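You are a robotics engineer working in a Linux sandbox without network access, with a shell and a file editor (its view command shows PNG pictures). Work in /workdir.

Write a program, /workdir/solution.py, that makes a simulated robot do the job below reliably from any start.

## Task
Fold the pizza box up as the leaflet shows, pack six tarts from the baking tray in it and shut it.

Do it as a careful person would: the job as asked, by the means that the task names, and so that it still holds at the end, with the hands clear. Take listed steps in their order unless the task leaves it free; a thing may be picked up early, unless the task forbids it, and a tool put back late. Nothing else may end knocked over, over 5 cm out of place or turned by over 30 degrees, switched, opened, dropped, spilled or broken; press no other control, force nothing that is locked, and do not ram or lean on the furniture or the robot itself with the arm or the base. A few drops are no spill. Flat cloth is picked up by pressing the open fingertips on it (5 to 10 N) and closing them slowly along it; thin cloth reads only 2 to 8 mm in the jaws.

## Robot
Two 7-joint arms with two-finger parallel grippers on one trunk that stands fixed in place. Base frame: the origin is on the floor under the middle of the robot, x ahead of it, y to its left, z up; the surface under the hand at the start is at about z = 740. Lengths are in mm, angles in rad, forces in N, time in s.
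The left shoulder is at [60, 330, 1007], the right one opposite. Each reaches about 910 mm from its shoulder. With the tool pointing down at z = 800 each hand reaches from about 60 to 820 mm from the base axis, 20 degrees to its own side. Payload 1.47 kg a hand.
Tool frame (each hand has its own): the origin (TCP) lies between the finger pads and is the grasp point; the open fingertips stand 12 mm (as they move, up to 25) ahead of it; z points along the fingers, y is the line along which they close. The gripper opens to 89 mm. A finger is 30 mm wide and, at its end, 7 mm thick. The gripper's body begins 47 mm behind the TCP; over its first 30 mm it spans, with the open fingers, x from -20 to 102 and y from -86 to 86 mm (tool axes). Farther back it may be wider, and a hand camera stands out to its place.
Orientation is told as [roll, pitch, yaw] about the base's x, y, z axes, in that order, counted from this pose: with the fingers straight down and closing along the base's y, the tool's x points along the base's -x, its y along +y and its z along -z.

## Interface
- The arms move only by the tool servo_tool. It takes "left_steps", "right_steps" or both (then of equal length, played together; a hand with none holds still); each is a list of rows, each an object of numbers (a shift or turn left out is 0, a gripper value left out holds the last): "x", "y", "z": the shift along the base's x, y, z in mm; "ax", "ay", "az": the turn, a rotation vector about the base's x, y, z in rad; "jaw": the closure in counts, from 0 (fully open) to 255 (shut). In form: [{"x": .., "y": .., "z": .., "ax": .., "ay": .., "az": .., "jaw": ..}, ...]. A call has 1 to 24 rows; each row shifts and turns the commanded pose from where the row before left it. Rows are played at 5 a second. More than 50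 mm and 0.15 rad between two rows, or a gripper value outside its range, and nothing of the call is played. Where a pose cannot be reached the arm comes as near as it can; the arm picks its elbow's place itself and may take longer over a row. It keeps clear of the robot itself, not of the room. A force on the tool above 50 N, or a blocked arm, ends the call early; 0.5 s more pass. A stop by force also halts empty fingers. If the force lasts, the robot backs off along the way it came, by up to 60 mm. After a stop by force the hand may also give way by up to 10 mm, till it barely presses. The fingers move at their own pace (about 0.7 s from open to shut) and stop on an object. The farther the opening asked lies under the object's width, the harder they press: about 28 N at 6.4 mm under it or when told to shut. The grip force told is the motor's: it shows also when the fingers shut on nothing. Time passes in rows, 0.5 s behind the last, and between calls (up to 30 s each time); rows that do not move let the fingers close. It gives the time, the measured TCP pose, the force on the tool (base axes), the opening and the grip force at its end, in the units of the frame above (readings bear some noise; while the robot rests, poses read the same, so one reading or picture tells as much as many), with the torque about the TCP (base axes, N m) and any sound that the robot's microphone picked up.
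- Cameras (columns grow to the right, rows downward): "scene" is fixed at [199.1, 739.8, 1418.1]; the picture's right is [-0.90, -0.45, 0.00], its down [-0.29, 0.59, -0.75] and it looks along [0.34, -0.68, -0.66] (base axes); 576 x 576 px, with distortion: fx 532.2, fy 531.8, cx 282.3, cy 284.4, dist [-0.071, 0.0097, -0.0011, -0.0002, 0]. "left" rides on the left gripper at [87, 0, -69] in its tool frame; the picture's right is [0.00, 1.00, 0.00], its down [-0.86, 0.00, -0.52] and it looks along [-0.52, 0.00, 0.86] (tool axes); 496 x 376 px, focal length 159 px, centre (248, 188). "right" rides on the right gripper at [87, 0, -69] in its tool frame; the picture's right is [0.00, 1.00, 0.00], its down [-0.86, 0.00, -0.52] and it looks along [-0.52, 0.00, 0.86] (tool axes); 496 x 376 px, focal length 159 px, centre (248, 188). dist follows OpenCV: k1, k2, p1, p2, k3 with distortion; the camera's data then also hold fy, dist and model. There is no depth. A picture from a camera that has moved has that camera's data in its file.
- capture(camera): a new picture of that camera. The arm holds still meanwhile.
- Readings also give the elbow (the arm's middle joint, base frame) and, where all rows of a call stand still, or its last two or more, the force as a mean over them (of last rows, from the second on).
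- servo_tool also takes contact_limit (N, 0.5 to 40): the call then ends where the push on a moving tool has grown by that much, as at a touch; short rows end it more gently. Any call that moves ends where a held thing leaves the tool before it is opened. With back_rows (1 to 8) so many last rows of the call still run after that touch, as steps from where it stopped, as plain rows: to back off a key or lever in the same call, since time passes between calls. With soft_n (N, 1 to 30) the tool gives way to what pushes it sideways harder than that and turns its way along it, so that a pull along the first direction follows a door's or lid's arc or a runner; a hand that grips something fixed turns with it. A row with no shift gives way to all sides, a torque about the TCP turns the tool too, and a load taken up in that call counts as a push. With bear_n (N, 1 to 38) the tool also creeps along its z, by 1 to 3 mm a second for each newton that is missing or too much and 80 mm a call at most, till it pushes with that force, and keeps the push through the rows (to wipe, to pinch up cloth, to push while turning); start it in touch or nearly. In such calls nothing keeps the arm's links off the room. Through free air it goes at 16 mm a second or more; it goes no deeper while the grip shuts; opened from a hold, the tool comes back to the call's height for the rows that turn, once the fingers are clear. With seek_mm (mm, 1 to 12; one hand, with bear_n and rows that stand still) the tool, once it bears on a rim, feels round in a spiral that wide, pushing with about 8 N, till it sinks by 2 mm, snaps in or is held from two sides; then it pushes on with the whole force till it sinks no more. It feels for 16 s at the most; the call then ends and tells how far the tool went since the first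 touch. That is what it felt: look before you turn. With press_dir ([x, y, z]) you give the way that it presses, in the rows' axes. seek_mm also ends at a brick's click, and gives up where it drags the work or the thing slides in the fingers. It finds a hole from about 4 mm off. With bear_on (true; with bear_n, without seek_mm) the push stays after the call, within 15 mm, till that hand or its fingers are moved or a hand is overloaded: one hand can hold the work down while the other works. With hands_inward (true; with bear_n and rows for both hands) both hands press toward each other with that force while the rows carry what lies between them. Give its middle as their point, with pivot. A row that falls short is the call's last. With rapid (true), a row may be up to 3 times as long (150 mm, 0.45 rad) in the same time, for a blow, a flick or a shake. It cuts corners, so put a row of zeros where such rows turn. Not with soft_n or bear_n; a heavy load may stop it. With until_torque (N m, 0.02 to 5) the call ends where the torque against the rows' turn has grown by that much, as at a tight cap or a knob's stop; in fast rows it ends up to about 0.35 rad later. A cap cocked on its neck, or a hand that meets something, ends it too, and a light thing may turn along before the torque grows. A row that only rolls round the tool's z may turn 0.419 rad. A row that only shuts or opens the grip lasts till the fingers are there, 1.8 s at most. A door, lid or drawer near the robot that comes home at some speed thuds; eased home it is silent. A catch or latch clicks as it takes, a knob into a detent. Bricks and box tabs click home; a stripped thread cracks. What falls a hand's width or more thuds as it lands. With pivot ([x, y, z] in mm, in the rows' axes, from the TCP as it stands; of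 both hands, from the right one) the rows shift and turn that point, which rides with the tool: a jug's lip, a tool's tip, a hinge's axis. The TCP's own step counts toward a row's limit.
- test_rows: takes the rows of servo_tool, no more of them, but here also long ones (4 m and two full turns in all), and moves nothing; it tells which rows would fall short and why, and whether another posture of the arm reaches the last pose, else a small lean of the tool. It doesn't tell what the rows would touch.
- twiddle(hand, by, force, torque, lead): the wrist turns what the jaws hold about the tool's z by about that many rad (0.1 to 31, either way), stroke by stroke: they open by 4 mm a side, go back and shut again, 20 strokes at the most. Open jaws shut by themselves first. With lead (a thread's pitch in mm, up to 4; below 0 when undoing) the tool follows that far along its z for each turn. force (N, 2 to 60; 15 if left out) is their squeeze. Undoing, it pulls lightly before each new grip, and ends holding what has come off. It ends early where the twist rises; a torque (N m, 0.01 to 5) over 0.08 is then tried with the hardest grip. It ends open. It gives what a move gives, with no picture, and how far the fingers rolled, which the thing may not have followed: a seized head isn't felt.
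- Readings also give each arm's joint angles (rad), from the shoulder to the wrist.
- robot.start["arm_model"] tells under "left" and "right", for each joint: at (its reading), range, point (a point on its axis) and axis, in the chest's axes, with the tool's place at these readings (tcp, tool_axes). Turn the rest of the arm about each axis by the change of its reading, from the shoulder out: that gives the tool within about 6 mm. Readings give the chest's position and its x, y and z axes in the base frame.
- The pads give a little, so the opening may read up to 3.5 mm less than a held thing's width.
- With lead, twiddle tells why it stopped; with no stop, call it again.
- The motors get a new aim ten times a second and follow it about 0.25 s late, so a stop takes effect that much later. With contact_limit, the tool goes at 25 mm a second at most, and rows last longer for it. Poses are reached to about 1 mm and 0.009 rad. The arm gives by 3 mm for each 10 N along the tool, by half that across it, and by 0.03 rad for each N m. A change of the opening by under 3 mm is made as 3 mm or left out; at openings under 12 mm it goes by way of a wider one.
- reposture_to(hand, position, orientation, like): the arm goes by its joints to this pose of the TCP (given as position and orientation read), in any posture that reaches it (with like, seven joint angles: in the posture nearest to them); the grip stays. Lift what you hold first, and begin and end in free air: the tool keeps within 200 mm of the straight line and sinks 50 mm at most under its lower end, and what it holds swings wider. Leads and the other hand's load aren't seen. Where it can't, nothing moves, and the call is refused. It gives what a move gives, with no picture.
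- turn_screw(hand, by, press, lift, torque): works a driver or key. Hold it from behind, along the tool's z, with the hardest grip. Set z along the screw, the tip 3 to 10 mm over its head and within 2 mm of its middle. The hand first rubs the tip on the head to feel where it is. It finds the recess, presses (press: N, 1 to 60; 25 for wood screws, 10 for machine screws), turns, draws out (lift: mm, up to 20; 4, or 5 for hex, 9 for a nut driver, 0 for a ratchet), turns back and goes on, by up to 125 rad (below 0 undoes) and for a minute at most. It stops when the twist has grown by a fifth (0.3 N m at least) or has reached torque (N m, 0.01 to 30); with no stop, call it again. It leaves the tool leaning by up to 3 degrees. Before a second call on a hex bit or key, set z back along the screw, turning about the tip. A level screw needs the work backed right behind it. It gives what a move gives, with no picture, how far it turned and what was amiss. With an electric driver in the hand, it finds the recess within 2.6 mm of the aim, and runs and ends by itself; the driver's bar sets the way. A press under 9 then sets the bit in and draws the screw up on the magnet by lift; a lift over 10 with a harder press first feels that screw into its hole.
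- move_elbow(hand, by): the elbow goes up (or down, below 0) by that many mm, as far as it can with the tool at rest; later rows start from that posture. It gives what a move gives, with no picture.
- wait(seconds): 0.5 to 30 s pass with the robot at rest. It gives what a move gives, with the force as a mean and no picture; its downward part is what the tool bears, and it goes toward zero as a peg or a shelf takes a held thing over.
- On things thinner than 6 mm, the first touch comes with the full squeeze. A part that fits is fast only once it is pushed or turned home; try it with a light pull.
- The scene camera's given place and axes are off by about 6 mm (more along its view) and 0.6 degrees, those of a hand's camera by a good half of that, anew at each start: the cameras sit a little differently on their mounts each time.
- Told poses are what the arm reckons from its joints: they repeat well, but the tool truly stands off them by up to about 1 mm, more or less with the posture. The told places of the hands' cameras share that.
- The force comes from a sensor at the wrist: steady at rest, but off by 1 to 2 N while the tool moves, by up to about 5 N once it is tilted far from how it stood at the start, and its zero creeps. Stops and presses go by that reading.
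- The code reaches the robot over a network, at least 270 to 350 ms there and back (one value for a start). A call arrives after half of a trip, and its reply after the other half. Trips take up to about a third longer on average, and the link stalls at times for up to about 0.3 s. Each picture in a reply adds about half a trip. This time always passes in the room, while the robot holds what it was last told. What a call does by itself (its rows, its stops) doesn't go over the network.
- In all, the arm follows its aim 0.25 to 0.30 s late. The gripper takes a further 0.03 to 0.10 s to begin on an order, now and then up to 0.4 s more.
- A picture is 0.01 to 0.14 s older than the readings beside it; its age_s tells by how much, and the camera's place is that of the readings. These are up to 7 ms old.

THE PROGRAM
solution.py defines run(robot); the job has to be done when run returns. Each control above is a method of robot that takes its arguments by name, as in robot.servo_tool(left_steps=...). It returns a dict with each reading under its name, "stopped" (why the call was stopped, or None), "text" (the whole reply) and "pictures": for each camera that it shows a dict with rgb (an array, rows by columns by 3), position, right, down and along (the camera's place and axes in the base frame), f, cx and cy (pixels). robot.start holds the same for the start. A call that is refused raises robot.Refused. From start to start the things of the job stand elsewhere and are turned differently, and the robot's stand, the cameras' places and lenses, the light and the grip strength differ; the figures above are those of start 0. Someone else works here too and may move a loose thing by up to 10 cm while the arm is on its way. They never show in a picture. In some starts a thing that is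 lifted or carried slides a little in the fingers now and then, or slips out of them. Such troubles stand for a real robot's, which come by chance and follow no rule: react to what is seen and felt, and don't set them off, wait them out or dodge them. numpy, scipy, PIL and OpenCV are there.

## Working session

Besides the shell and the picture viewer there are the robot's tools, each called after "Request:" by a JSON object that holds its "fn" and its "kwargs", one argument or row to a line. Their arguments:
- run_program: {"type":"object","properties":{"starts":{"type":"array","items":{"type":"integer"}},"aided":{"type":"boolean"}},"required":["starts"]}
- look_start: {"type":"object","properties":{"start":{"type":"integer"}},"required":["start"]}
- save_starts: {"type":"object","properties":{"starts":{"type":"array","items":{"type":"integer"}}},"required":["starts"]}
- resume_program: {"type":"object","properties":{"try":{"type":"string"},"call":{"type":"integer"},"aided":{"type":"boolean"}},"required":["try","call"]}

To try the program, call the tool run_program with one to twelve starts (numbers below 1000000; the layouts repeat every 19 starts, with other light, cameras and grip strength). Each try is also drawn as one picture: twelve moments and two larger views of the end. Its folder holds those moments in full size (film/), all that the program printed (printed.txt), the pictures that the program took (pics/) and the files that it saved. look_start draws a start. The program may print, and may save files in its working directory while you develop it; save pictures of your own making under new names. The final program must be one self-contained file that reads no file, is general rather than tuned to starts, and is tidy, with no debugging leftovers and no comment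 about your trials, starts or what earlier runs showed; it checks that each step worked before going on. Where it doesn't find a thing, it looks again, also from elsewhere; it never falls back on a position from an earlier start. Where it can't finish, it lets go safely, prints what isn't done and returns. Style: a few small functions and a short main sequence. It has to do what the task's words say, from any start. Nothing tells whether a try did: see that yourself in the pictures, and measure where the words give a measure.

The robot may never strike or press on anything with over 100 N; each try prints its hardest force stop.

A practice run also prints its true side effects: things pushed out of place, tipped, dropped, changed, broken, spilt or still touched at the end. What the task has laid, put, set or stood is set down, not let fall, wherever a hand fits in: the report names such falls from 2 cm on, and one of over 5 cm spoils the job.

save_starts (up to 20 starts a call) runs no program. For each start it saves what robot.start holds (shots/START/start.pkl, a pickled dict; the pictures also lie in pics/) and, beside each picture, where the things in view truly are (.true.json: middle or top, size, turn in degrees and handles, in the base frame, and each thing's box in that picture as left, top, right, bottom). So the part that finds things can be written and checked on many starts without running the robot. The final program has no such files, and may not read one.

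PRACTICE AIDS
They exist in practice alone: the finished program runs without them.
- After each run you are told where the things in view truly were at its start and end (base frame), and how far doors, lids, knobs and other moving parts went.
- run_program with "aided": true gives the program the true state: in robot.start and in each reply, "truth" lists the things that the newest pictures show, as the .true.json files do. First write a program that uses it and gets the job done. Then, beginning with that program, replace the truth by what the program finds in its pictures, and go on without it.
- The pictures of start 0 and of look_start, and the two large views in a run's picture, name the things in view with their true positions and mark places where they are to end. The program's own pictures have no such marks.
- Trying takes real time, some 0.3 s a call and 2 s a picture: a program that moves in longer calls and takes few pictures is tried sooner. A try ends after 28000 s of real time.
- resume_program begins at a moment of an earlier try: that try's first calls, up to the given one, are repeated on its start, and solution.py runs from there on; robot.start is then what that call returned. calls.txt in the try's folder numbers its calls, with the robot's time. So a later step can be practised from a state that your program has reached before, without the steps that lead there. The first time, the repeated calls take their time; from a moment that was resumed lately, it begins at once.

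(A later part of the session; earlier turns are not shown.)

```bash
cd /workdir && cat src/c_vision.py
```

```text
# ------------------------------------------------------------------------------------ vision

def edge_samples(outline, spacing=6.0):
    """Points along an outline, each with a neighbour that has the panel on its left."""
    corners = np.array(outline, float)
    if cv2.contourArea(corners.astype("f4"), oriented=True) < 0:
        corners = corners[::-1]
    pairs = []
    for start, end in zip(corners, np.roll(corners, -1, axis=0)):
        length = np.linalg.norm(end - start)
        count = max(1, int(length / spacing))
        for share in (np.arange(count) + 0.5) / count:
            point = start + (end - start) * share
            pairs.append((point, point + (end - start) / length))
    return np.array(pairs)


SAMPLES = {name: edge_samples(panel.outline) for name, panel in PANELS.items()}


def within(outline, points):
    """Which of the points lie within a convex outline."""
    corners = np.array(outline, float)
    edges = np.roll(corners, -1, axis=0) - corners
    offsets = points[:, None] - corners
    sides = edges[:, 0] * offsets[..., 1] - edges[:, 1] * offsets[..., 0]
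    return (sides >= 0).all(1) | (sides <= 0).all(1)


@dataclass
class Camera:
    """What is learnt of a hand's camera: its mount's error (mm, degrees) and the card's warmth."""
    mount: np.ndarray
    card: float


def warmth(rgb):
    """log(red / blue), which tells card and tarts from the table and the robot in any shade."""
    return np.log(rgb[..., 0] / rgb[..., 2])


def smooth(picture):
    return cv2.GaussianBlur(np.asarray(picture["rgb"], "f4"), (0, 0), 0.7) + 2.0


def new_camera(picture):
    white_gripper = smooth(picture)[-25:, 170:330]
    return Camera(np.zeros(6), float(np.median(warmth(white_gripper))) + 0.52)


class View:
    """A picture of a hand's camera."""

    CONTRAST = 0.3       # the card is at least so much warmer than the table

    def __init__(self, picture, camera):
        self.camera, self.rgb = camera, smooth(picture)
        self.told_place = np.array(picture["position"], float)
        self.told_axes = np.array([picture[key] for key in ("right", "down", "along")], float)
        self.focal, self.centre = picture["f"], np.array([picture["cx"], picture["cy"]]) - 0.5
        self.warmth = warmth(self.rgb) - camera.card
        self.card = np.clip(1 + self.warmth / self.CONTRAST, 0, 1)
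        self.excess = self.rgb[..., 0] - np.exp(camera.card - 0.4).astype("f4") * self.rgb[..., 2]

    def pose(self):
        """The camera's place and axes, corrected for its mount."""
        mount = self.camera.mount
        return (self.told_place + mount[:3] @ self.told_axes,
                Rotation.from_rotvec(np.radians(mount[3:])).as_matrix() @ self.told_axes)

    def project(self, points):
        place, axes = self.pose()
        local = (points - place) @ axes.T
        return self.centre + self.focal * local[..., :2] / np.maximum(local[..., 2:], 1.0)

    def shows(self, pixels, margin=2):
        return ((pixels > margin) & (pixels < 2 * self.centre - margin)).all(-1)

    def read(self, image, pixels):
        pixels = np.clip(pixels, -9, 9999).astype("f4").reshape(len(pixels), -1, 2)
        return cv2.remap(image, pixels, None, cv2.INTER_LINEAR, borderMode=cv2.BORDER_REPLICATE)

    def faces(self, box):
        """For each panel the axes and origin of the face that is turned to the camera."""
        place, faces = self.pose()[0], {}
        for name in PANELS:
            axes, origin = box.panel(name)
            lift = np.clip((place - origin) @ axes[:, 2], -CARD / 2, CARD / 2)
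            faces[name] = axes, origin + axes[:, 2] * lift
        return faces

    def covers(self, box, pixels):
        """Which of the pixels the box would cover."""
        place, axes = self.pose()
        rays = np.c_[(pixels - self.centre) / self.focal, np.ones(len(pixels))] @ axes
        covered = np.zeros(len(pixels), bool)
        for name, (face, origin) in self.faces(box).items():
            eye, local = (place - origin) @ face, rays @ face
            depth = -eye[2] / np.where(np.abs(local[:, 2]) < 1e-9, 1e-9, local[:, 2])
            covered |= (depth > 0) & within(PANELS[name].outline, eye[:2] + local[:, :2] * depth[:, None])
        return covered

    def edge_points(self, box):
        """The places of all edge samples, each with its neighbour."""
        return np.concatenate([origin + SAMPLES[name] @ axes[:, :2].T
                               for name, (axes, origin) in self.faces(box).items()])

    def edges(self, box):
        return self.project(self.edge_points(box))

    def silhouette(self, box):
        """The samples on the box's expected outline: their numbers, pixels and outward normals."""
        edges = self.edges(box)
        pixels, along = edges[:, 0], edges[:, 1] - edges[:, 0]
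        normals = along[:, ::-1] * [1, -1] / (np.linalg.norm(along, axis=1, keepdims=True) + 1e-9)
        probes = pixels + normals * np.array([-4.0, -1.0, 1.0, 4.0])[:, None, None]
        covered = self.covers(box, probes.reshape(-1, 2)).reshape(4, -1)
        keep = (covered[0] == covered[1]) & (covered[2] == covered[3]) & (covered[0] != covered[3])
        keep = np.flatnonzero(keep & self.shows(pixels, 5))
        return keep, pixels[keep], normals[keep] * np.where(covered[0, keep], 1, -1)[:, None]

    def find_edges(self, pixels, normals, reach):
        """How far along each normal the card ends, and whether such an edge is seen at all."""
        offsets = np.arange(-reach - 3, reach + 3.1, 0.5)
        lines = pixels[:, None] + normals[:, None] * offsets[:, None]
        steps = cv2.filter2D(self.read(self.card, lines), -1, np.array([[1.0] * 6 + [0] + [-1.0] * 6]) / 6)
        steps[:, :6] = steps[:, -6:] = 0
        best = (steps - 0.15 * np.abs(offsets) / reach).argmax(1)
        slope = np.maximum(-np.gradient(self.read(self.excess, lines), axis=1), 0) ** 2
        slope *= np.abs(np.arange(len(offsets)) - best[:, None]) <= 4
        return slope @ offsets / (slope.sum(1) + 1e-9), steps[np.arange(len(best)), best] > 0.35


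def fit(views, box, creases=(), cameras=(), reaches=(12, 12, 6, 3, 3)):
    """Fit the box's outline to the views: its place, and if asked these creases and the mounts.

    Returns the box and the share of its outline that was seen where it should be.
    """
    guess = np.r_[box.x, box.y, box.yaw, [box.fold(name) for name in creases], np.zeros(6 * len(cameras))]
    spread = np.r_[30, 30, 8, [15] * len(creases), [5, 5, 5, 0.6, 0.6, 0.6] * len(cameras)]

    def apply(values):
        for camera, mount in zip(cameras, values[3 + len(creases):].reshape(-1, 6)):
            camera.mount = mount
        return replace(box, x=values[0], y=values[1], yaw=values[2]).folded(dict(zip(creases, values[3:])))

    def heights(values, outlines):
        trial = apply(values)
        return np.concatenate([(view.edges(trial)[keep, 0] * normals).sum(1)
                               for view, (keep, _, normals) in zip(views, outlines)])

    values = np.concatenate([guess[:3 + len(creases)]] + [camera.mount for camera in cameras])
    for reach in reaches:
        outlines = [view.silhouette(apply(values)) for view in views]
        if min(len(keep) for keep, _, _ in outlines) < 10:
            return box, 0.0
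        gaps, seen = map(np.concatenate, zip(*[view.find_edges(pixels, normals, reach)
                                               for view, (_, pixels, normals) in zip(views, outlines)]))
        base = heights(values, outlines)
        slopes = np.array([heights(values + 0.01 * unit, outlines) - base for unit in np.eye(len(values))]).T / 0.01
        change = np.zeros(len(values))
        for scale in np.geomspace(reach, reach / 5, 6):
            weights = seen / (1 + ((gaps - slopes @ change) / scale) ** 2) ** 2
            change = np.linalg.solve(slopes.T @ (weights[:, None] * slopes) + np.diag(4 / spread ** 2),
                                     slopes.T @ (weights * gaps) + 4 * (guess - values) / spread ** 2)
        values = values + change
    return apply(values), np.mean(seen & (np.abs(gaps - slopes @ change) < 1.5))


def search(view, box, span=130.0, swing=36.0):
    """The place within `span` and `swing` of this one where the box's outline shows best."""
    keep, _, normals = view.silhouette(box)
    if len(keep) < 10:
        return box
    place, axes = view.pose()
    points = view.edge_points(box)[keep[::2], 0]
    across = np.cross(np.cross(points - place, normals[::2] @ axes[:2]), points - place)
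    across *= 12 / np.linalg.norm(across, axis=1, keepdims=True)
    probes = np.r_[points - across, points + across] - [box.x, box.y, 0]
    steps = np.arange(-span, span + 1, 10.0)
    spots = np.array([[box.x + x, box.y + y, 0] for x in steps for y in steps])
    best = (-np.inf, box)
    for yaw in np.arange(-swing, swing + 1, 4.0):
        pixels = view.project(spots[:, None] + probes @ turn("z", yaw).T)
        card = (view.read(view.card, pixels) - 0.5) * view.shows(pixels)
        score = card[:, :len(points)].sum(1) - card[:, len(points):].sum(1)
        x, y, _ = spots[score.argmax()]
        if score.max() > best[0]:
            best = (score.max(), replace(box, x=x, y=y, yaw=box.yaw + yaw))
    return best[1]


def likeliest_fold(view, box, name):
    """The box with this crease at the angle that explains the picture best, the expected if in doubt."""
    pixels = np.mgrid[2:view.card.shape[1]:4, 2:view.card.shape[0]:4].reshape(2, -1).T.astype(float)
    card = view.read(view.card, pixels)[:, 0] > 0.5
    trials = [box] + [box.folded({name: float(angle)}) for angle in range(-10, 121, 10)]
    misses = [np.sum(view.covers(trial, pixels) != card) for trial in trials]
    misses[0] -= 12
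    return trials[int(np.argmin(misses))]


def find_tarts(view, middle, span, height=TABLE + TART_TOP):
    """The middles of the tarts' tops that the view shows within `span` of a place."""
    cell = max(1.0, span / 150)
    steps = np.arange(-span, span + 0.1, cell)
    grid = np.stack(np.broadcast_arrays(middle[0] + steps[:, None], middle[1] + steps, height), -1)
    pixels = view.project(grid)
    pastry = (np.clip(view.read(view.warmth, pixels), -0.15, 0.35) * view.shows(pixels)).astype("f4")
    around = np.arange(-int(34 / cell), int(34 / cell) + 1) * cell
    radius = np.hypot(*np.meshgrid(around, around))

    def mean(inner, outer):
        ring = ((radius >= inner) & (radius < outer)).astype("f4")
        return cv2.filter2D(pastry, -1, ring / ring.sum())

    score = (mean(18, TART / 2) - mean(TART / 2, 34)) * (mean(0, TART / 2) > 0.17)
    tarts = []
    while score.max() > 0.12:
        peak = grid[np.unravel_index(score.argmax(), score.shape)]
        tarts.append(peak)
        score[np.linalg.norm(grid - peak, axis=-1) < 0.85 * TART] = 0
    return tarts
```

```bash
cd /workdir && cat src/e_fold.py
```

```text
# ------------------------------------------------------------------------- the flat blank

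def slanted(hand, point, box):
    """Fingers slanted by 45 degrees, away from the other hand, with their lowest edge at point."""
    axes = box.facing(90, -45) if hand == "left" else box.facing(270, 45)
    return tip_at(point + UP * FINGER * sin(45), axes)


def turned(box, yaw):
    """The flat blank turned to this yaw, about the point that rests when its front is pushed aside."""
    x, y, _ = box.at(0, 300) - turn("z", yaw) @ [0, 300, 0]
    return replace(box, x=x, y=y, yaw=yaw)


def drag_blank(job, x, y):
    """Slide the blank towards a place under the left hand's fingertips, which slip on it by a third."""
    arms, box = job.arms, job.box
    way = np.array([x - box.x, y - box.y, 0])
    way *= min(1, 120 / np.linalg.norm(way))
    contact = tip_at(box.at(0, 25, CARD) - 0.3 * way, box.facing(180))
    arms.settle("left", contact.shifted(UP * 20), contact.shifted(UP * 5))
    arms.go("left", contact.shifted(-arms.give("left") @ UP * 7), count=3)
    arms.go("left", arms.aim["left"].shifted(1.5 * way), step=12)
    arms.go("left", arms.aim["left"].shifted(UP * 25), count=2)
    job.box = replace(box, x=box.x + way[0], y=box.y + way[1])


def turn_blank(job, by):
    """Turn the blank by pushing on the edge of a side, near the front."""
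    arms, box = job.arms, job.box

    def beside(place, gap, height):
        return tip_at(place.at(-np.sign(by) * (SIDE_EDGE + FINGER + gap), -85, height), place.facing(180))

    arms.settle("left", beside(box, 12, 40), beside(box, 12, 5))
    arms.go("left", beside(box, 12, 0), count=2)
    path = [turned(box, box.yaw + share * by) for share in np.linspace(0, 1, 15)]
    arms.go("left", *[beside(place, 0, 0) for place in path], step=8)
    job.box = path[-1]
    arms.go("left", beside(job.box, 10, 3), beside(job.box, 10, 40), count=2)


def bring_blank(job):
    """Lay the blank beside the tray, where both hands reach all its edges."""
    find_blank(job)
    job.arms.go("left", job.arms.aim["left"]._replace(axes=attitude(90), opening=SLACK))
    find_tray(job)
    x = np.mean(job.tray, axis=0)[0] - 130
    target = Box(np.clip(x, 445, 500), tray_edge(job) + 250, -15)
    for _ in attempts("the blank cannot be moved into reach", 24):
        box = job.measure("left")
        stage, skew = turned(target, box.yaw), target.yaw - box.yaw
        x, y = (min(stage.x, 515), stage.y) if abs(skew) > 4 else (target.x, target.y)
        if np.hypot(box.x - x, box.y - y) > (30 if abs(skew) > 4 else 14):
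            drag_blank(job, x, y)
        elif abs(skew) > 4:
            turn_blank(job, np.clip(skew, -20, 20))
        else:
            break
    calibrate(job)


# ------------------------------------------------------------------------ sides and ears

def hold_down(job, hand, push=32.0):
    """Press the bottom panel to the table with this hand, and look at it with the other."""
    arms = job.arms
    if job.holder != hand:
        let_up(job)
        stand_back(job, other(hand))
        box = job.measure(hand)
        contact = slanted(hand, box.at(0, 10, CARD) if hand == "left" else box.at(15, -35, CARD), box)
        arms.settle(hand, contact.shifted(UP * 80), contact.shifted(UP * 5), step=25)
        free, give = arms.force(hand), arms.give(hand)
        arms.go(hand, contact.shifted(-give @ UP * push * 0.8), count=5)
        arms.go(hand, arms.aim[hand].shifted(give @ (arms.force(hand) - free - UP * push)), count=2)
        job.holder, job.pressing = hand, arms.aim[hand]
    job.measure(other(hand))


def bracing(job, force):
    """The pose in which the hand that holds the box down also pushes it along the table."""
    return job.pressing.shifted(job.arms.give(job.holder) @ force)


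def let_up(job):
    """Take away the hand that presses the box down."""
    hand, job.holder = job.holder, None
    if hand:
        pose = job.arms.aim[hand]._replace(tcp=job.arms.pose(hand).tcp)
        job.arms.go(hand, pose.shifted(UP * 3), pose.shifted(UP * 130), count=3)


def stand_back(job, hand):
    """Leave the room over the box's bottom to the other hand."""
    job.arms.go(hand, tip_at(job.box.at(-20, 210 if hand == "left" else -200, 130), job.box.facing(180)))


def break_side(job, crease, inward, push=16.5, lift=6.4):
    """Push on a flat side's free edge and lift it by friction, so that its crease keeps a bend.

    Returns the point of the crease as it was felt.
    """
    arms, length = job.arms, SIDE_EDGE - HALF_U

    def at(distance, height, force=np.zeros(3)):
        point = crease - inward * (distance + FINGER) + UP * height
        return tip_at(point + arms.give("left") @ force, job.box.facing(180))

    arms.settle("left", at(length + 6, 90), at(length + 6, 15), at(length + 6, 5))
    arms.go("left", at(length + 5, 0, -UP * 3), count=2)
    arms.move({"left": [at(length, 0, inward * push * 0.7 - UP * 6)],
               "right": [bracing(job, -inward * 7)]}, count=4)
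    crease = arms.pose("left").opened(SLACK).tip + inward * (length + FINGER)
    path = [at(length, 0, inward * push - UP * 3)]
    for angle in np.r_[0:20:3, 22:51:4]:
        along, normal = inward * cos(angle) - UP * sin(angle), inward * sin(angle) + UP * cos(angle)
        path.append(at(length * cos(angle), length * sin(angle),
                       push * along + lift * min(1, angle / 15) * normal))
    arms.move({"left": path, "right": [bracing(job, -inward * 11)] * len(path)})
    arms.move({"left": [at(length + 8, 27), at(length + 8, 3)], "right": [job.pressing] * 2}, count=3)
    return crease


def roll_side(job, crease, inward, push):
    """Get under a side that stands off the table and bend it well past upright."""
    arms, box, give = job.arms, job.box, job.arms.give("left")

    def at(distance, height, push=6.0, press=0.0):
        point = crease - inward * (distance + FINGER) + UP * height + box.way(0, 50)
        return tip_at(point + give @ (inward * push - UP * press), box.facing(180))

    def against(angle):
        return at(33 * cos(angle) + CARD / 2 * sin(angle), CARD / 2 * (1 - cos(angle)) + 33 * sin(angle),
                  7.5 * sin(angle), -7.5 * cos(angle))

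    free = arms.force("left")
    arms.move({"left": [at(53, 3, 0)], "right": [bracing(job, -inward * 8)]})
    arms.go("left", at(43, 3, 1), at(37, 13, 3), at(30, 22, 5), at(20, 30), at(10, 33),
            *[against(angle) for angle in (90, 105, 120, 135, 145, 152)], count=3)
    for _ in range(3):
        felt = np.linalg.norm(arms.force("left") - free)
        arms.go("left", arms.aim["left"].shifted(give @ (0.5 * inward - UP) * np.clip(push - felt, -5, 5)), count=2)
    arms.wait(10)
    arms.go("left", at(-22, 30), at(-5, 38), at(20, 45), at(25, 90), step=15)
    arms.go("right", job.pressing)


def fold_side(job, su):
    name = ("side", su)
    for attempt in attempts("a side wall does not stay up", 4):
        box = job.measure("left", name)
        if box.fold(name) > 80:
            return
        crease, inward = box.at(su * HALF_U, 0), box.way(-su, 0)
        if box.fold(name) < 15:
            crease = break_side(job, crease, inward)
        else:
            start = tip_at(box.at(su * (SIDE_EDGE + 8 + FINGER), 0, 3), box.facing(180))
            job.arms.settle("left", start.shifted(UP * 90), start)
        roll_side(job, crease, inward, 19 + 2 * attempt)
        job.box = box.folded({name: 88.0, ("ear", su, FRONT): -15.0, ("ear", su, BACK): -15.0})


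def fold_sides(job):
    hold_down(job, "right")
    for su in (NEAR, FAR):
        fold_side(job, su)


def fold_ear(job, hand, su, sv):
    """Sweep an ear round its upright crease with the shut fingers."""
    arms, name = job.arms, ("ear", su, sv)

    def at(angle, height=10.0):
        clear = 11 * abs(sin(angle)) + FINGER * abs(cos(angle)) + CARD / 2
        along, inward = 30 * cos(angle) + clear * sin(angle), 30 * sin(angle) - clear * cos(angle)
        return tip_at(job.box.at(su * (HALF_U - inward), sv * (EAR_CREASE + along), height), job.box.facing(180))

    for _ in attempts("an ear does not stay folded in", 4):
        if job.box.fold(name) > 60:
            return
        hold_down(job, other(hand))
        arms.settle(hand, at(-60, 80), at(-60, 55))
        if arms.go(hand, *[at(angle) for angle in np.linspace(-60, 152, 15)], touch=8):
            arms.wait(5)
            arms.go(hand, at(130), at(100), at(80), at(65), step=20)
            job.box = job.box.folded({name: 88.0})
        arms.go(hand, arms.aim[hand].shifted(UP * 70), step=20)
        job.measure(hand, name)


def fold_ears(job):
    for hand, sv in (("left", BACK), ("right", FRONT)):
        for su in (FAR, NEAR):
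            fold_ear(job, hand, su, sv)


# ------------------------------------------------------------------------------- the front

def lift_front(job):
    """Lift the front panels' edge with one finger, get the other one under it and bend their crease."""
    arms, box = job.arms, job.box
    edge, spread = box.at(0, FRONT_EDGE), 21.5

    def at(finger, depth, height, slope=0.0, lean=0.0, push=0.0, press=0.0):
        """The near (-1), the far (1) or both (0) fingers on the edge; slope raises the far one."""
        axes = box.axes @ turn("x", lean) @ turn("z", 5 * finger) @ turn("y", -slope) @ attitude(270)
        corner = edge + box.way(finger * spread, depth, height) + arms.give("right") @ box.way(0, push, -press)
        return tip_at(corner - axes[:, 0] * FINGER, axes, 2 * spread - 7, finger * spread)

    arms.settle("right", at(1, -6, 90), at(1, -6, 15), at(1, -6, 5))
    arms.go("right", at(1, -5, 0, press=3), count=2)
    arms.go("right", at(1, 0, 0, push=6, press=5), count=4)
    edge = edge + arms.pose("right").tcp - at(1, 0, 0).tcp
    arms.go("right", *[at(*stage) for stage in (
        (1, 0, 0, 0, 0, 9, 3), (1, 0, 4, 4, 0, 9), (1, 0.3, 8, 8, 0, 9), (1, 0.8, 11, 12, 0, 9),
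        (0, 0.8, 6.5, 12, 0, 9), (-1, 1.5, 2, 12, 0, 9), (-1, 4, 8, 8, 8, 9), (0, 9, 16, 0, 25, 9),
        (0, 17, 28, 0, 30, 8), (0, 27, 44, 0, 30, 6), (0, 41, 59, 0, 30, 5), (0, 56, 69, 0, 25, 4))], count=2)
    arms.go("right", at(0, 15, 45, 0, 25), at(0, -25, 40, 0, 15), at(0, -35, 60), count=2)


def pushing_front(job, wall, bend, lean, reach, push, opening=0.0):
    """The right hand's inner finger on the outside of the front panels, `reach` from their free edge."""
    top = max(bend / 2, bend - 13)
    box = job.box.folded({"front": wall, "top": top, "inner": bend - top})
    axes, (_, along, normal) = box.facing(180, lean), box.panel("inner")[0].T
    if wall + bend < 90 - lean:
        along, normal = axes[:, 2], -axes[:, 1]
    point = box.on("inner", 0, FRONT_EDGE, -CARD / 2) + along * reach
    return tip_at(point + job.arms.give("right") @ normal * push, axes, opening, -opening / 2 - 7)


def raise_front(job):
    """Push the lifted front panels upright and bend them at the wall's top. True if they were felt.

    The jaws are shut for this, as a single finger folds up when its back is pushed.
    """
    arms = job.arms
    start = pushing_front(job, 18, 0, 0, 18, 0).shifted(job.box.way(0, -10))
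    arms.settle("right", start.shifted(UP * 40), start)
    free = arms.force("right")
    arms.go("right", *[pushing_front(job, *stage) for stage in (
        (20, 2, 10, 18, 0), (28, 8, 20, 18, 2), (38, 10, 20, 17, 2), (50, 10, 15, 15, 2), (62, 10, 5, 14, 2),
        (75, 12, 0, 12, 2), (88, 14, 0, 10, 2), (90, 28, 0, 9, 6), (90, 42, 0, 8, 7), (90, 56, 0, 7, 7),
        (90, 70, 0, 6, 7), (90, 82, 0, 5, 7), (90, 92, -3, 5, 6))], count=2)
    return np.linalg.norm(arms.force("right") - free) > 1.5


def roll_front_over(job):
    """With a finger on either side of the wall, turn the inner wall down and pinch it to the wall."""
    arms, box = job.arms, job.box

    def inner_finger(depth, height, opening, press=0.0):
        point = box.at(0, depth - HALF_V, height) - arms.give("right") @ UP * press
        return tip_at(point, box.facing(180), opening, -opening / 2)

    arms.go("right", *[pushing_front(job, 90, 92, -3, 5, 5, opening) for opening in range(13, 56, 6)])
    for bend, reach, opening in ((100, 31, 55), (108, 32, 52), (116, 34, 48), (125, 36, 42),
                                 (135, 38, 38), (145, 40, 33), (153, 42, 29)):
        arms.go("right", inner_finger(6.5 + reach * sin(bend) - CARD / 2 * cos(bend),
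                                      45.5 + reach * cos(bend) + CARD / 2 * sin(bend), opening, 6), count=2)
    arms.go("right", inner_finger(27, 4, 29, 2), count=2)
    for opening in (23, 17, 11, 0):
        arms.go("right", inner_finger(opening / 2 + max(opening, 9.7) / 2 - CARD / 2, 4, opening), count=3)
    arms.go("right", inner_finger(18, 6, 29), count=3)
    arms.go("right", inner_finger(18, 80, 29), count=4)


def press_front_home(job):
    arms = job.arms
    top = tip_at(job.box.at(0, 6 - HALF_V, RIM), job.box.facing(180), 0)
    arms.settle("right", top.shifted(UP * 25), top.shifted(UP * 5))
    give = arms.give("right")
    arms.go("right", *[top.shifted(-give @ UP * push) for push in (5, 10, 15, 20, 25, 30, 30)], count=3)
    arms.go("right", top.shifted(UP * 25), count=3)


def fold_front(job):
    arms = job.arms
    for _ in attempts("the front wall does not lock", 4):
        hold_down(job, "left")
        arms.go("left", bracing(job, job.box.way(0, -5)))
        bent = job.box.fold("top") > 0
        if not bent:
            lift_front(job)
        if raise_front(job) or bent:
            job.box = job.box.folded({"front": 60.0, "top": 50.0})
            arms.go("left", job.pressing)
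            roll_front_over(job)
            press_front_home(job)
        stand_back(job, "right")
        if arms.heard.count("click") >= 2:
            break
    job.box = job.box.folded({"front": 89.5, "top": 90.0, "inner": 90.0, ("side", NEAR): 89.0, ("side", FAR): 89.0})
    let_up(job)
```

```bash
cd /workdir && cat src/f_lid.py
```

```text
# --------------------------------------------------------------------- the lid, wings and flap

WALL_MIDDLE = -98.0      # the v of the double front wall's middle


def with_front_at(box, x, y, yaw):
    return replace(box, x=x + WALL_MIDDLE * sin(yaw), y=y - WALL_MIDDLE * cos(yaw), yaw=yaw)


def grip_front(job):
    """Take the box by its front wall with the right hand."""
    arms = job.arms
    for _ in attempts("the front wall cannot be gripped", 4):
        if job.holder == "right":
            return
        box = job.measure("right")
        grip = Pose(box.at(0, WALL_MIDDLE, 14 + tip_length(9)), box.facing(180), 40.0)
        arms.settle("right", grip.shifted(UP * 50))
        if arms.go("right", grip, touch=6, step=10):
            arms.go("right", grip.opened(0), count=4)
        if 6 < arms.width("right") < 13:
            job.holder = "right"
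        else:
            release_front(job)


def release_front(job):
    job.holder = None
    job.arms.go("right", job.arms.aim["right"].opened(40), count=3)
    job.arms.go("right", job.arms.aim["right"].shifted(UP * 70), step=25)


def carrying(job, target):
    """The pose of the right hand that brings the box it holds to target."""
    grip, box = job.arms.aim["right"], job.box
    rotation = target.axes @ box.axes.T
    return Pose(target.at(0, 0) + rotation @ (grip.tcp - box.at(0, 0)), rotation @ grip.axes, 0.0)


def carry(job, x, y, yaw):
    grip_front(job)
    target = with_front_at(job.box, x, y, yaw)
    job.arms.go("right", carrying(job, target), step=15, count=int(abs(yaw - job.box.yaw) / 2) + 1)
    job.box = target


def tip_box(job, tilt):
    for angle in np.linspace(job.box.tilt, tilt, 6)[1:]:
        target = replace(job.box, tilt=angle)
        job.arms.go("right", carrying(job, target), count=2)
        job.box = target


def lid_place(job):
    return 535.0, max(160.0, tray_edge(job) + 75)


def pinching(box, name, u, v, slant, opening, back=0.0):
    """The left hand's jaws round a panel, tips at (u, v), pointing to the front but for slant."""
    axes = box.panel(name)[0] @ turn("z", slant) @ attitude(180, -90)
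    return Pose(box.on(name, u, v) - axes[:, 2] * (tip_length(CARD) + back), axes, opening)


def pinch(job, grip):
    """Shut the left hand's jaws at this pose. True if they hold card."""
    job.arms.go("left", grip.opened(0), count=5)
    return 1.5 < job.arms.width("left") < 6


def raise_lid(job):
    """Tip the box so that the flap comes off the table, pinch the flap and swing the back wall up."""
    arms = job.arms

    def at_flap(box, opening=0.0, back=0.0):
        return pinching(box, "flap", 0, FLAP_EDGE - 20, 0, opening, back)

    def swing(back, lid, tilt):
        target = replace(job.box, tilt=tilt).folded({"back": back, "lid": lid})
        arms.move({"left": [at_flap(target)], "right": [carrying(job, target)]}, count=4)
        job.box = target

    arms.go("left", tip_at(job.box.at(0, 200, 260), job.box.facing(180)))
    carry(job, *lid_place(job), 25)
    for _ in attempts("the back wall does not stay raised", 4):
        box = job.measure("left", "back")
        if box.fold("back") > 22:
            return
        tip_box(job, 15)
        job.box = job.box.folded({"back": box.fold("back") - 3, "lid": -2.0})
        arms.go("left", Pose(box.at(0, 450, 220), box.facing(180, -45), 80), at_flap(job.box, 80, 60))
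        arms.settle("left", at_flap(job.box, 80))
        if not pinch(job, at_flap(job.box)):
            arms.go("left", at_flap(job.box, 80), at_flap(job.box, 80, 60), count=4)
            tip_box(job, 0)
            continue
        for stage in ((5, 3, 10), (13, 5, 5), (20, 8, 0), (35, 8, 0), (50, 8, 0), (65, 8, 0), (80, 8, 0), (90, 8, 0)):
            swing(*stage)
        arms.wait(6)
        arms.go("left", *[at_flap(job.box.folded({"back": back, "lid": lid}))
                          for back, lid in ((80, 6), (70, 4), (60, 2), (48, 0))], count=2)
        job.box = job.box.folded({"back": 48.0, "lid": 0.0})
        arms.go("left", at_flap(job.box, 60), at_flap(job.box, 60, 60), count=4)
        job.box = job.box.folded({"back": 35.0, "lid": 4.0})


class Bend(NamedTuple):
    """How a wing or the flap is folded."""
    name: object
    grip: tuple          # u, v and slant of the pinch
    top: float           # bent to this angle for `dwell` seconds, it will rest at `rest`
    dwell: float
    rest: float
    yaws: tuple          # the box is turned meanwhile, which keeps the left arm within its reach


BENDS = (Bend(("wing", FAR), (118.4, 275, -70), 146, 8, 86, (46, 30)),
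         Bend(("wing", NEAR), (-119.4, 290, 60), 146, 8, 86, (-10, -2)),
         Bend("flap", (0, FLAP_EDGE - 18, 0), 115, 0.5, 60, (25, 25)))


def bend_panel(job, bend):
    """Pinch a panel, bend it over and let it go at the angle at which it will rest."""
    arms, first, now = job.arms, job.box, job.box.fold(bend.name)
    x, y, _ = first.at(0, WALL_MIDDLE)

    def swing(start, end):
        boxes = [with_front_at(first, x, y, first.yaw + np.interp(angle, (now, bend.top), (0, np.diff(bend.yaws)[0])))
                 .folded({bend.name: angle}) for angle in np.linspace(start, end, int(abs(end - start) / 6) + 2)]
        arms.move({"left": [pinching(box, bend.name, *bend.grip, 0) for box in boxes],
                   "right": [carrying(job, box) for box in boxes]})
        job.box = boxes[-1]

    def at(opening, back=0.0):
        return pinching(job.box, bend.name, *bend.grip, opening, back)

    arms.go("left", at(70, 35).shifted(UP * 90), step=30)
    arms.settle("left", at(70, 35), at(70), step=25)
    if pinch(job, at(70)):
        swing(now, bend.top)
        arms.wait(bend.dwell)
        swing(bend.top, bend.rest)
    arms.go("left", at(30), count=3)
    arms.go("left", at(30, 100), step=25)


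def fold_wings_and_flap(job):
    for bend in BENDS:
        for _ in attempts("a wing or the flap does not stay folded", 4):
            if job.box.fold(bend.name) > bend.rest - 12:
                break
            carry(job, *lid_place(job), bend.yaws[0])
            job.measure("left", "back", bend.name)
            bend_panel(job, bend)
            job.measure("left", "back", bend.name)


def set_by_tray(job):
    carry(job, 440, tray_edge(job) + 40, 0)
    release_front(job)


# ------------------------------------------------------------------------------------ tarts

SLOTS = [(u, v) for v in (40, -35) for u in (56, -56, 0)]
AROUND, HOLDING, LETTING_GO = 70.0, 46.0, 60.0      # the jaws' openings at a tart


def tart_axes(*places):
    """Fingers down, leaning away from the robot as far as it takes to reach all these places."""
    for lean in (0, 8, 16, 24, 32):
        axes = attitude(180, 0, -lean)
        wrists = [place - axes[:, 2] * 265 for place in places]
        if all(np.linalg.norm(wrist[:2] - SHOULDER["right"]) < 685 for wrist in wrists):
            break
    return axes


def at_tart(place, axes, height, opening):
    """The pose that has a tart between the jaws, when it is so high above this place on the tray."""
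    tips = 8 + FINGER * abs(axes[2, 0])
    centre = np.r_[place[:2], TABLE + 18 + height]
    return Pose(centre + axes[:, 2] * ((18 - tips) / -axes[2, 2] - tip_length(TART)), axes, opening)


def finger_room(box, tart, others, twist):
    """How clear the open fingers stay of the other tarts and the walls, with the hand turned so."""
    corners = [tart + turn("z", twist) @ [x, y, 0] for x in (-FINGER, 0, FINGER) for y in (-39, 39)]
    gaps = [np.linalg.norm((corner - other)[:2]) - TART / 2 - 4 for corner in corners for other in others]
    walls = [abs(np.abs((corner - box.at(0, 0)) @ box.axes)[:2].max() - HALF_U) - 18 for corner in corners]
    return min(gaps + walls)


def choose_tart(job, tarts):
    """The tart that is easiest to take, and the turn of the hand for it."""
    def ease(choice):
        tart, twist = choice
        others = [other for other in tarts if other is not tart] + [job.box.at(*slot) for slot in job.packed]
        return min(finger_room(job.box, tart, others, twist), 5) - abs(twist) / 30 - tart[0] / 1000

    return max(((tart, twist) for tart in tarts for twist in range(-75, 76, 15)), key=ease)


def tart_near(job, place, height=0.0):
    """Where the right hand's camera sees the tart that should be at this place, or None."""
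    seen = find_tarts(job.view("right"), place, 60, TABLE + TART_TOP + height)
    seen = [tart for tart in seen if near(tart, [place], 22)]
    return seen[0] if seen else None


def holds_tart(arms):
    return 40 < arms.width("right") < 54 and arms.squeeze("right") > 0.9


def take_tart(job, tart, axes):
    """Follow a tart down by eye, take it gently and lift it. True if it is in the jaws."""
    arms = job.arms
    for height in (75, 28):
        arms.go("right", *[at_tart(tart, axes, height, AROUND)] * 2, step=30)
        tart = tart_near(job, tart)
        if tart is None:
            return False
    if arms.go("right", at_tart(tart, axes, 25, AROUND), at_tart(tart, axes, 0, AROUND), step=4, touch=2.5):
        job.source = at_tart(tart, axes, 0, HOLDING)
        arms.go("right", job.source, count=4)
    arms.go("right", arms.aim["right"].shifted(UP * 57), step=15)
    return holds_tart(arms)


def set_tart(job, slot, axes):
    """Carry the tart over the wall and set it down. True if it did not get lost on the way."""
    arms, goal = job.arms, job.box.at(*slot)
    arms.go("right", at_tart(goal, axes, 57, HOLDING), at_tart(goal, axes, 30, HOLDING), step=25)
    seen = tart_near(job, goal, 30)
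    if not holds_tart(arms):
        return False
    if seen is not None:
        goal = 2 * goal - seen
    arms.go("right", at_tart(goal, axes, 28, HOLDING), at_tart(goal, axes, -3, HOLDING), step=5, touch=3)
    arms.go("right", arms.aim["right"].opened(LETTING_GO), count=3)
    return True


def pack_tarts(job):
    arms = job.arms
    arms.go("left", Pose(job.box.at(-50, 300, 300), job.box.facing(180, -30), SLACK))
    for _ in attempts("not all six tarts are packed", 16):
        arms.go("right", arms.aim["right"].shifted(UP * 80), step=25)
        job.measure("right")
        free = [slot for slot in SLOTS if slot not in job.packed]
        if not free:
            return
        tarts = survey(job, len(free))
        if not tarts:
            continue
        tart, twist = choose_tart(job, tarts)
        axes = tart_axes(tart, job.box.at(*free[0]))
        if take_tart(job, tart, turn("z", twist) @ axes) and set_tart(job, free[0], axes):
            job.packed.append(free[0])


# ---------------------------------------------------------------------------------- shutting

def pushing_lid(box, back, lid, reach, lean, opening=0.0):
    """The left hand's front finger on the lid's outside, `reach` from the lid's crease."""
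    box = box.folded({"back": back, "lid": lid})
    axes, inward = box.facing(180, -lean), box.panel("lid")[0][:, 2]
    corners = [(0, 0, 0), (0, 7, 0), (0, 13, -5)] + [(0, -7, 0)] * (opening == 0)
    proud = max(inward @ axes @ corner for corner in corners)
    return tip_at(box.on("lid", 0, LID_CREASE + reach, -CARD / 2 - proud), axes, opening, opening / 2)


def shut_lid(job):
    arms = job.arms
    box = job.measure("right")

    def tucking(v, height):
        return tip_at(box.at(0, v, height), box.facing(180, 45), 60, 30)

    rest = tip_at(box.at(0, -94, RIM + 5), box.facing(180, 45), 0)
    arms.settle("right", rest.shifted(UP * 40), rest.shifted(UP * 7))
    free, give = arms.force("right"), arms.give("right")
    arms.go("right", rest.shifted(-give @ UP * 10), count=4)
    arms.go("right", arms.aim["right"].shifted(give @ (arms.force("right") - free - UP * 12)), count=2)

    behind = -box.panel("lid")[0][:, 2]
    back, lid = box.fold("back"), box.fold("lid")
    arms.go("left", Pose(box.at(0, 400, 260), box.facing(180, -40), 0),
            pushing_lid(box, back, lid, 185, 55).shifted(behind * 40),
            pushing_lid(box, back, lid, 172, 55).shifted(behind * 12))
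    arms.go("left", *[pushing_lid(box, *stage) for stage in (
        (42, 6, 170, 55), (55, 9, 165, 48), (70, 13, 155, 40), (85, 18, 145, 32), (90, 28, 130, 26),
        (90, 36, 120, 22), (90, 42, 110, 20), (90, 48, 100, 20), (90, 54, 90, 20), (90, 60, 82, 20))], count=3)
    arms.go("left", *[pushing_lid(box, 90, 60, 80, 20, opening) for opening in range(15, 86, 7)])
    arms.go("left", pushing_lid(box, 90, 65, 79, 20, 85), count=3)
    rest = arms.pose("right").opened(0)
    arms.go("right", rest.shifted(box.way(0, -3, 3)), rest.shifted(box.way(0, -45, 15)), count=3)
    arms.move({"right": [tucking(-135, 88)], "left": [pushing_lid(box, 90, 75, 79, 20, 85)]}, count=5)
    arms.go("right", *[tucking(v, height) for v, height in ((-108, 83), (-101, 79), (-94, 77), (-88, 75),
                                                            (-82, 75), (-77, 75))], count=3)
    for lid, v, height in ((78, -79, 67), (81, -81, 60), (84, -83, 57)):
        arms.move({"right": [tucking(v, height)], "left": [pushing_lid(box, 90, lid, 78, 20, 85)]}, count=3)
    arms.go("right", tucking(-100, 58), tucking(-130, 75), count=3)
    arms.go("left", *[pushing_lid(box, 90, lid, 77, 16, 85) for lid in (86, 89, 91, 93)], count=3)
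    arms.wait(3)
    leave = pushing_lid(box, 90, 90, 70, 16, 85)
    arms.go("left", leave.shifted(UP * 10), leave.shifted(UP * 100), count=3)
    arms.go("right", tucking(-200, 150))
    job.box = box.folded({"back": 88.0, "lid": 92.0, "flap": 86.0})
    job.measure("left", "lid")


# ------------------------------------------------------------------------------------- the job

def put_back(job):
    """Set the tart in the right hand down where it was taken."""
    arms, source = job.arms, job.source
    here = arms.pose("right").opened(HOLDING)
    high = source.shifted(UP * 60)
    arms.go("right", here._replace(tcp=np.r_[here.tcp[:2], high.tcp[2]]), high, step=20)
    arms.go("right", source, step=5, touch=3)
    arms.go("right", arms.aim["right"].opened(LETTING_GO), count=3)


def let_go(job):
    """Free both hands from whatever they were doing, the one that holds the box last."""
    arms = job.arms
    for hand in sorted(HANDS, key=lambda hand: hand == job.holder):
        with suppress(Trouble, job.robot.Refused):
            if hand == "right" and job.box and job.box.tilt:
                tip_box(job, 0)
            if hand == "right" and holds_tart(arms):
                put_back(job)
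        with suppress(Trouble, job.robot.Refused):
            pose = arms.pose(hand).shifted(UP * 2)
            if 1.5 < pose.opening < 15 and arms.squeeze(hand) > 10:
                pose = pose.opened(30)
            back = pose.shifted(-90 * pose.axes[:, 2])
            arms.go(hand, pose, count=4)
            arms.go(hand, back, back.shifted(UP * max(0, TABLE + 200 - back.tcp[2])), step=25)
    job.holder = None
    job.box = job.box and replace(job.box, tilt=0.0)


def persist(job, step):
    """Do a step, and begin it anew with free hands where it fails. True once it has worked."""
    for _ in range(3):
        try:
            step(job)
            return True
        except (Trouble, job.robot.Refused) as trouble:
            print("Letting go:", trouble)
            let_go(job)
    return False


STEPS = (("bring the blank into reach", bring_blank), ("fold the sides up", fold_sides),
         ("fold the ears in", fold_ears), ("fold and lock the front wall", fold_front),
         ("raise the back wall", raise_lid), ("fold the wings and the flap", fold_wings_and_flap),
         ("set the box by the tray", set_by_tray), ("pack the tarts", pack_tarts), ("shut the lid", shut_lid))


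def run(robot):
    job = Job(robot)
    for number, (_, step) in enumerate(STEPS):
        if not persist(job, step):
            print("Not done:", ", ".join(name for name, _ in STEPS[number:]))
            return
    print("The box is folded, packed with six tarts and shut.")
```

```bash
cd /workdir && ./mk && cat lg && cat ov && cat mont && ls runs | tail -5
```

```text
#!/bin/bash
# lg [run prefix|-] [start] : print log
d=$(ls -d /workdir/runs/${1/-/}*_start${2:-*} | tail -1); echo $d; cut -c1-${W:-175} $d/log.txt
#!/usr/bin/env python3
# ov run_start meas-number... : overlays of measurements
exec(open('/workdir/off.py').read())
run=sorted(glob.glob('/workdir/runs/%s*'%sys.argv[1]))[-1]; ims=[]
for n in map(int,sys.argv[2:]):
    ms=sorted(int(f[-7:-4]) for f in glob.glob(run+'/meas*.pkl')); m=max(k for k in ms if k<n)
    st,hand,cr=pickle.load(open(run+'/meas%03d.pkl'%m,'rb')); pic,T=pickle.load(open(run+'/cap%03d.pkl'%n,'rb'))
    view=View(pic,Camera(*st['cameras'][hand])); box,q=fit([view],Box(*st['box']))
    for c in cr: box=likeliest_fold(view,box,c)
    box,q=fit([view],box,cr,reaches=(8,6,3,3)); T=tru(T)
    print(n,'%.1f %.1f %.1f q%.2f'%(box.x,box.y,box.yaw,q),{k:round(v) for k,v in box.folds.items()},{k:t.get('now',t.get('centre')) for k,t in T.items()})
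    ims.append(overlay(view,box,pic['rgb'],2))
if len(ims)%2 and len(ims)>1: ims.append(ims[0]*0)
cv2.imwrite('/workdir/tmp/a.png',np.vstack([np.hstack(ims[i:i+2]) for i in range(0,len(ims),2)]))
#!/usr/bin/env python3
import sys,glob,cv2,numpy as np
# mont [run] [cols] [scale]
runs=sorted(glob.glob('/workdir/runs/*'))
a=sys.argv[1:]
run=runs[-1] if not a or a[0]=='-' else [r for r in runs if r.split('/')[-1].startswith(a[0])][0]
cols=int(a[1]) if len(a)>1 else 3; sc=float(a[2]) if len(a)>2 else 1.2
f=[x for x in sorted(glob.glob(run+'/pics/*.png')) if '/000_' not in x]
if len(a)>3: f=eval('f['+a[3]+']') if ':' in a[3] else [f[int(i)] for i in a[3].split(',')]
W,H=int(496*sc),int(376*sc); ims=[]
for x in f:
    im=cv2.imread(x)
    if 'scene' not in x: im=im[::-1,::-1]
    s=min(W/im.shape[1],H/im.shape[0]); im=cv2.resize(im,None,fx=s,fy=s,interpolation=cv2.INTER_CUBIC)
    im=(255*(im/255.)**0.7).astype('u1')
    o=np.zeros((H,W,3),'u1'); o[:im.shape[0],:im.shape[1]]=im[:H,:W]; cv2.putText(o,x.split('/')[-1][:-4],(3,15),0,0.5,(0,0,255),1); ims.append(o)
while len(ims)%cols: ims.append(np.zeros((H,W,3),'u1'))
cv2.imwrite('/workdir/tmp/a.png',np.vstack([np.hstack(ims[i:i+cols]) for i in range(0,len(ims),cols)]))
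068_start7
069_start7
070_start7
071_start7
072_start7
```

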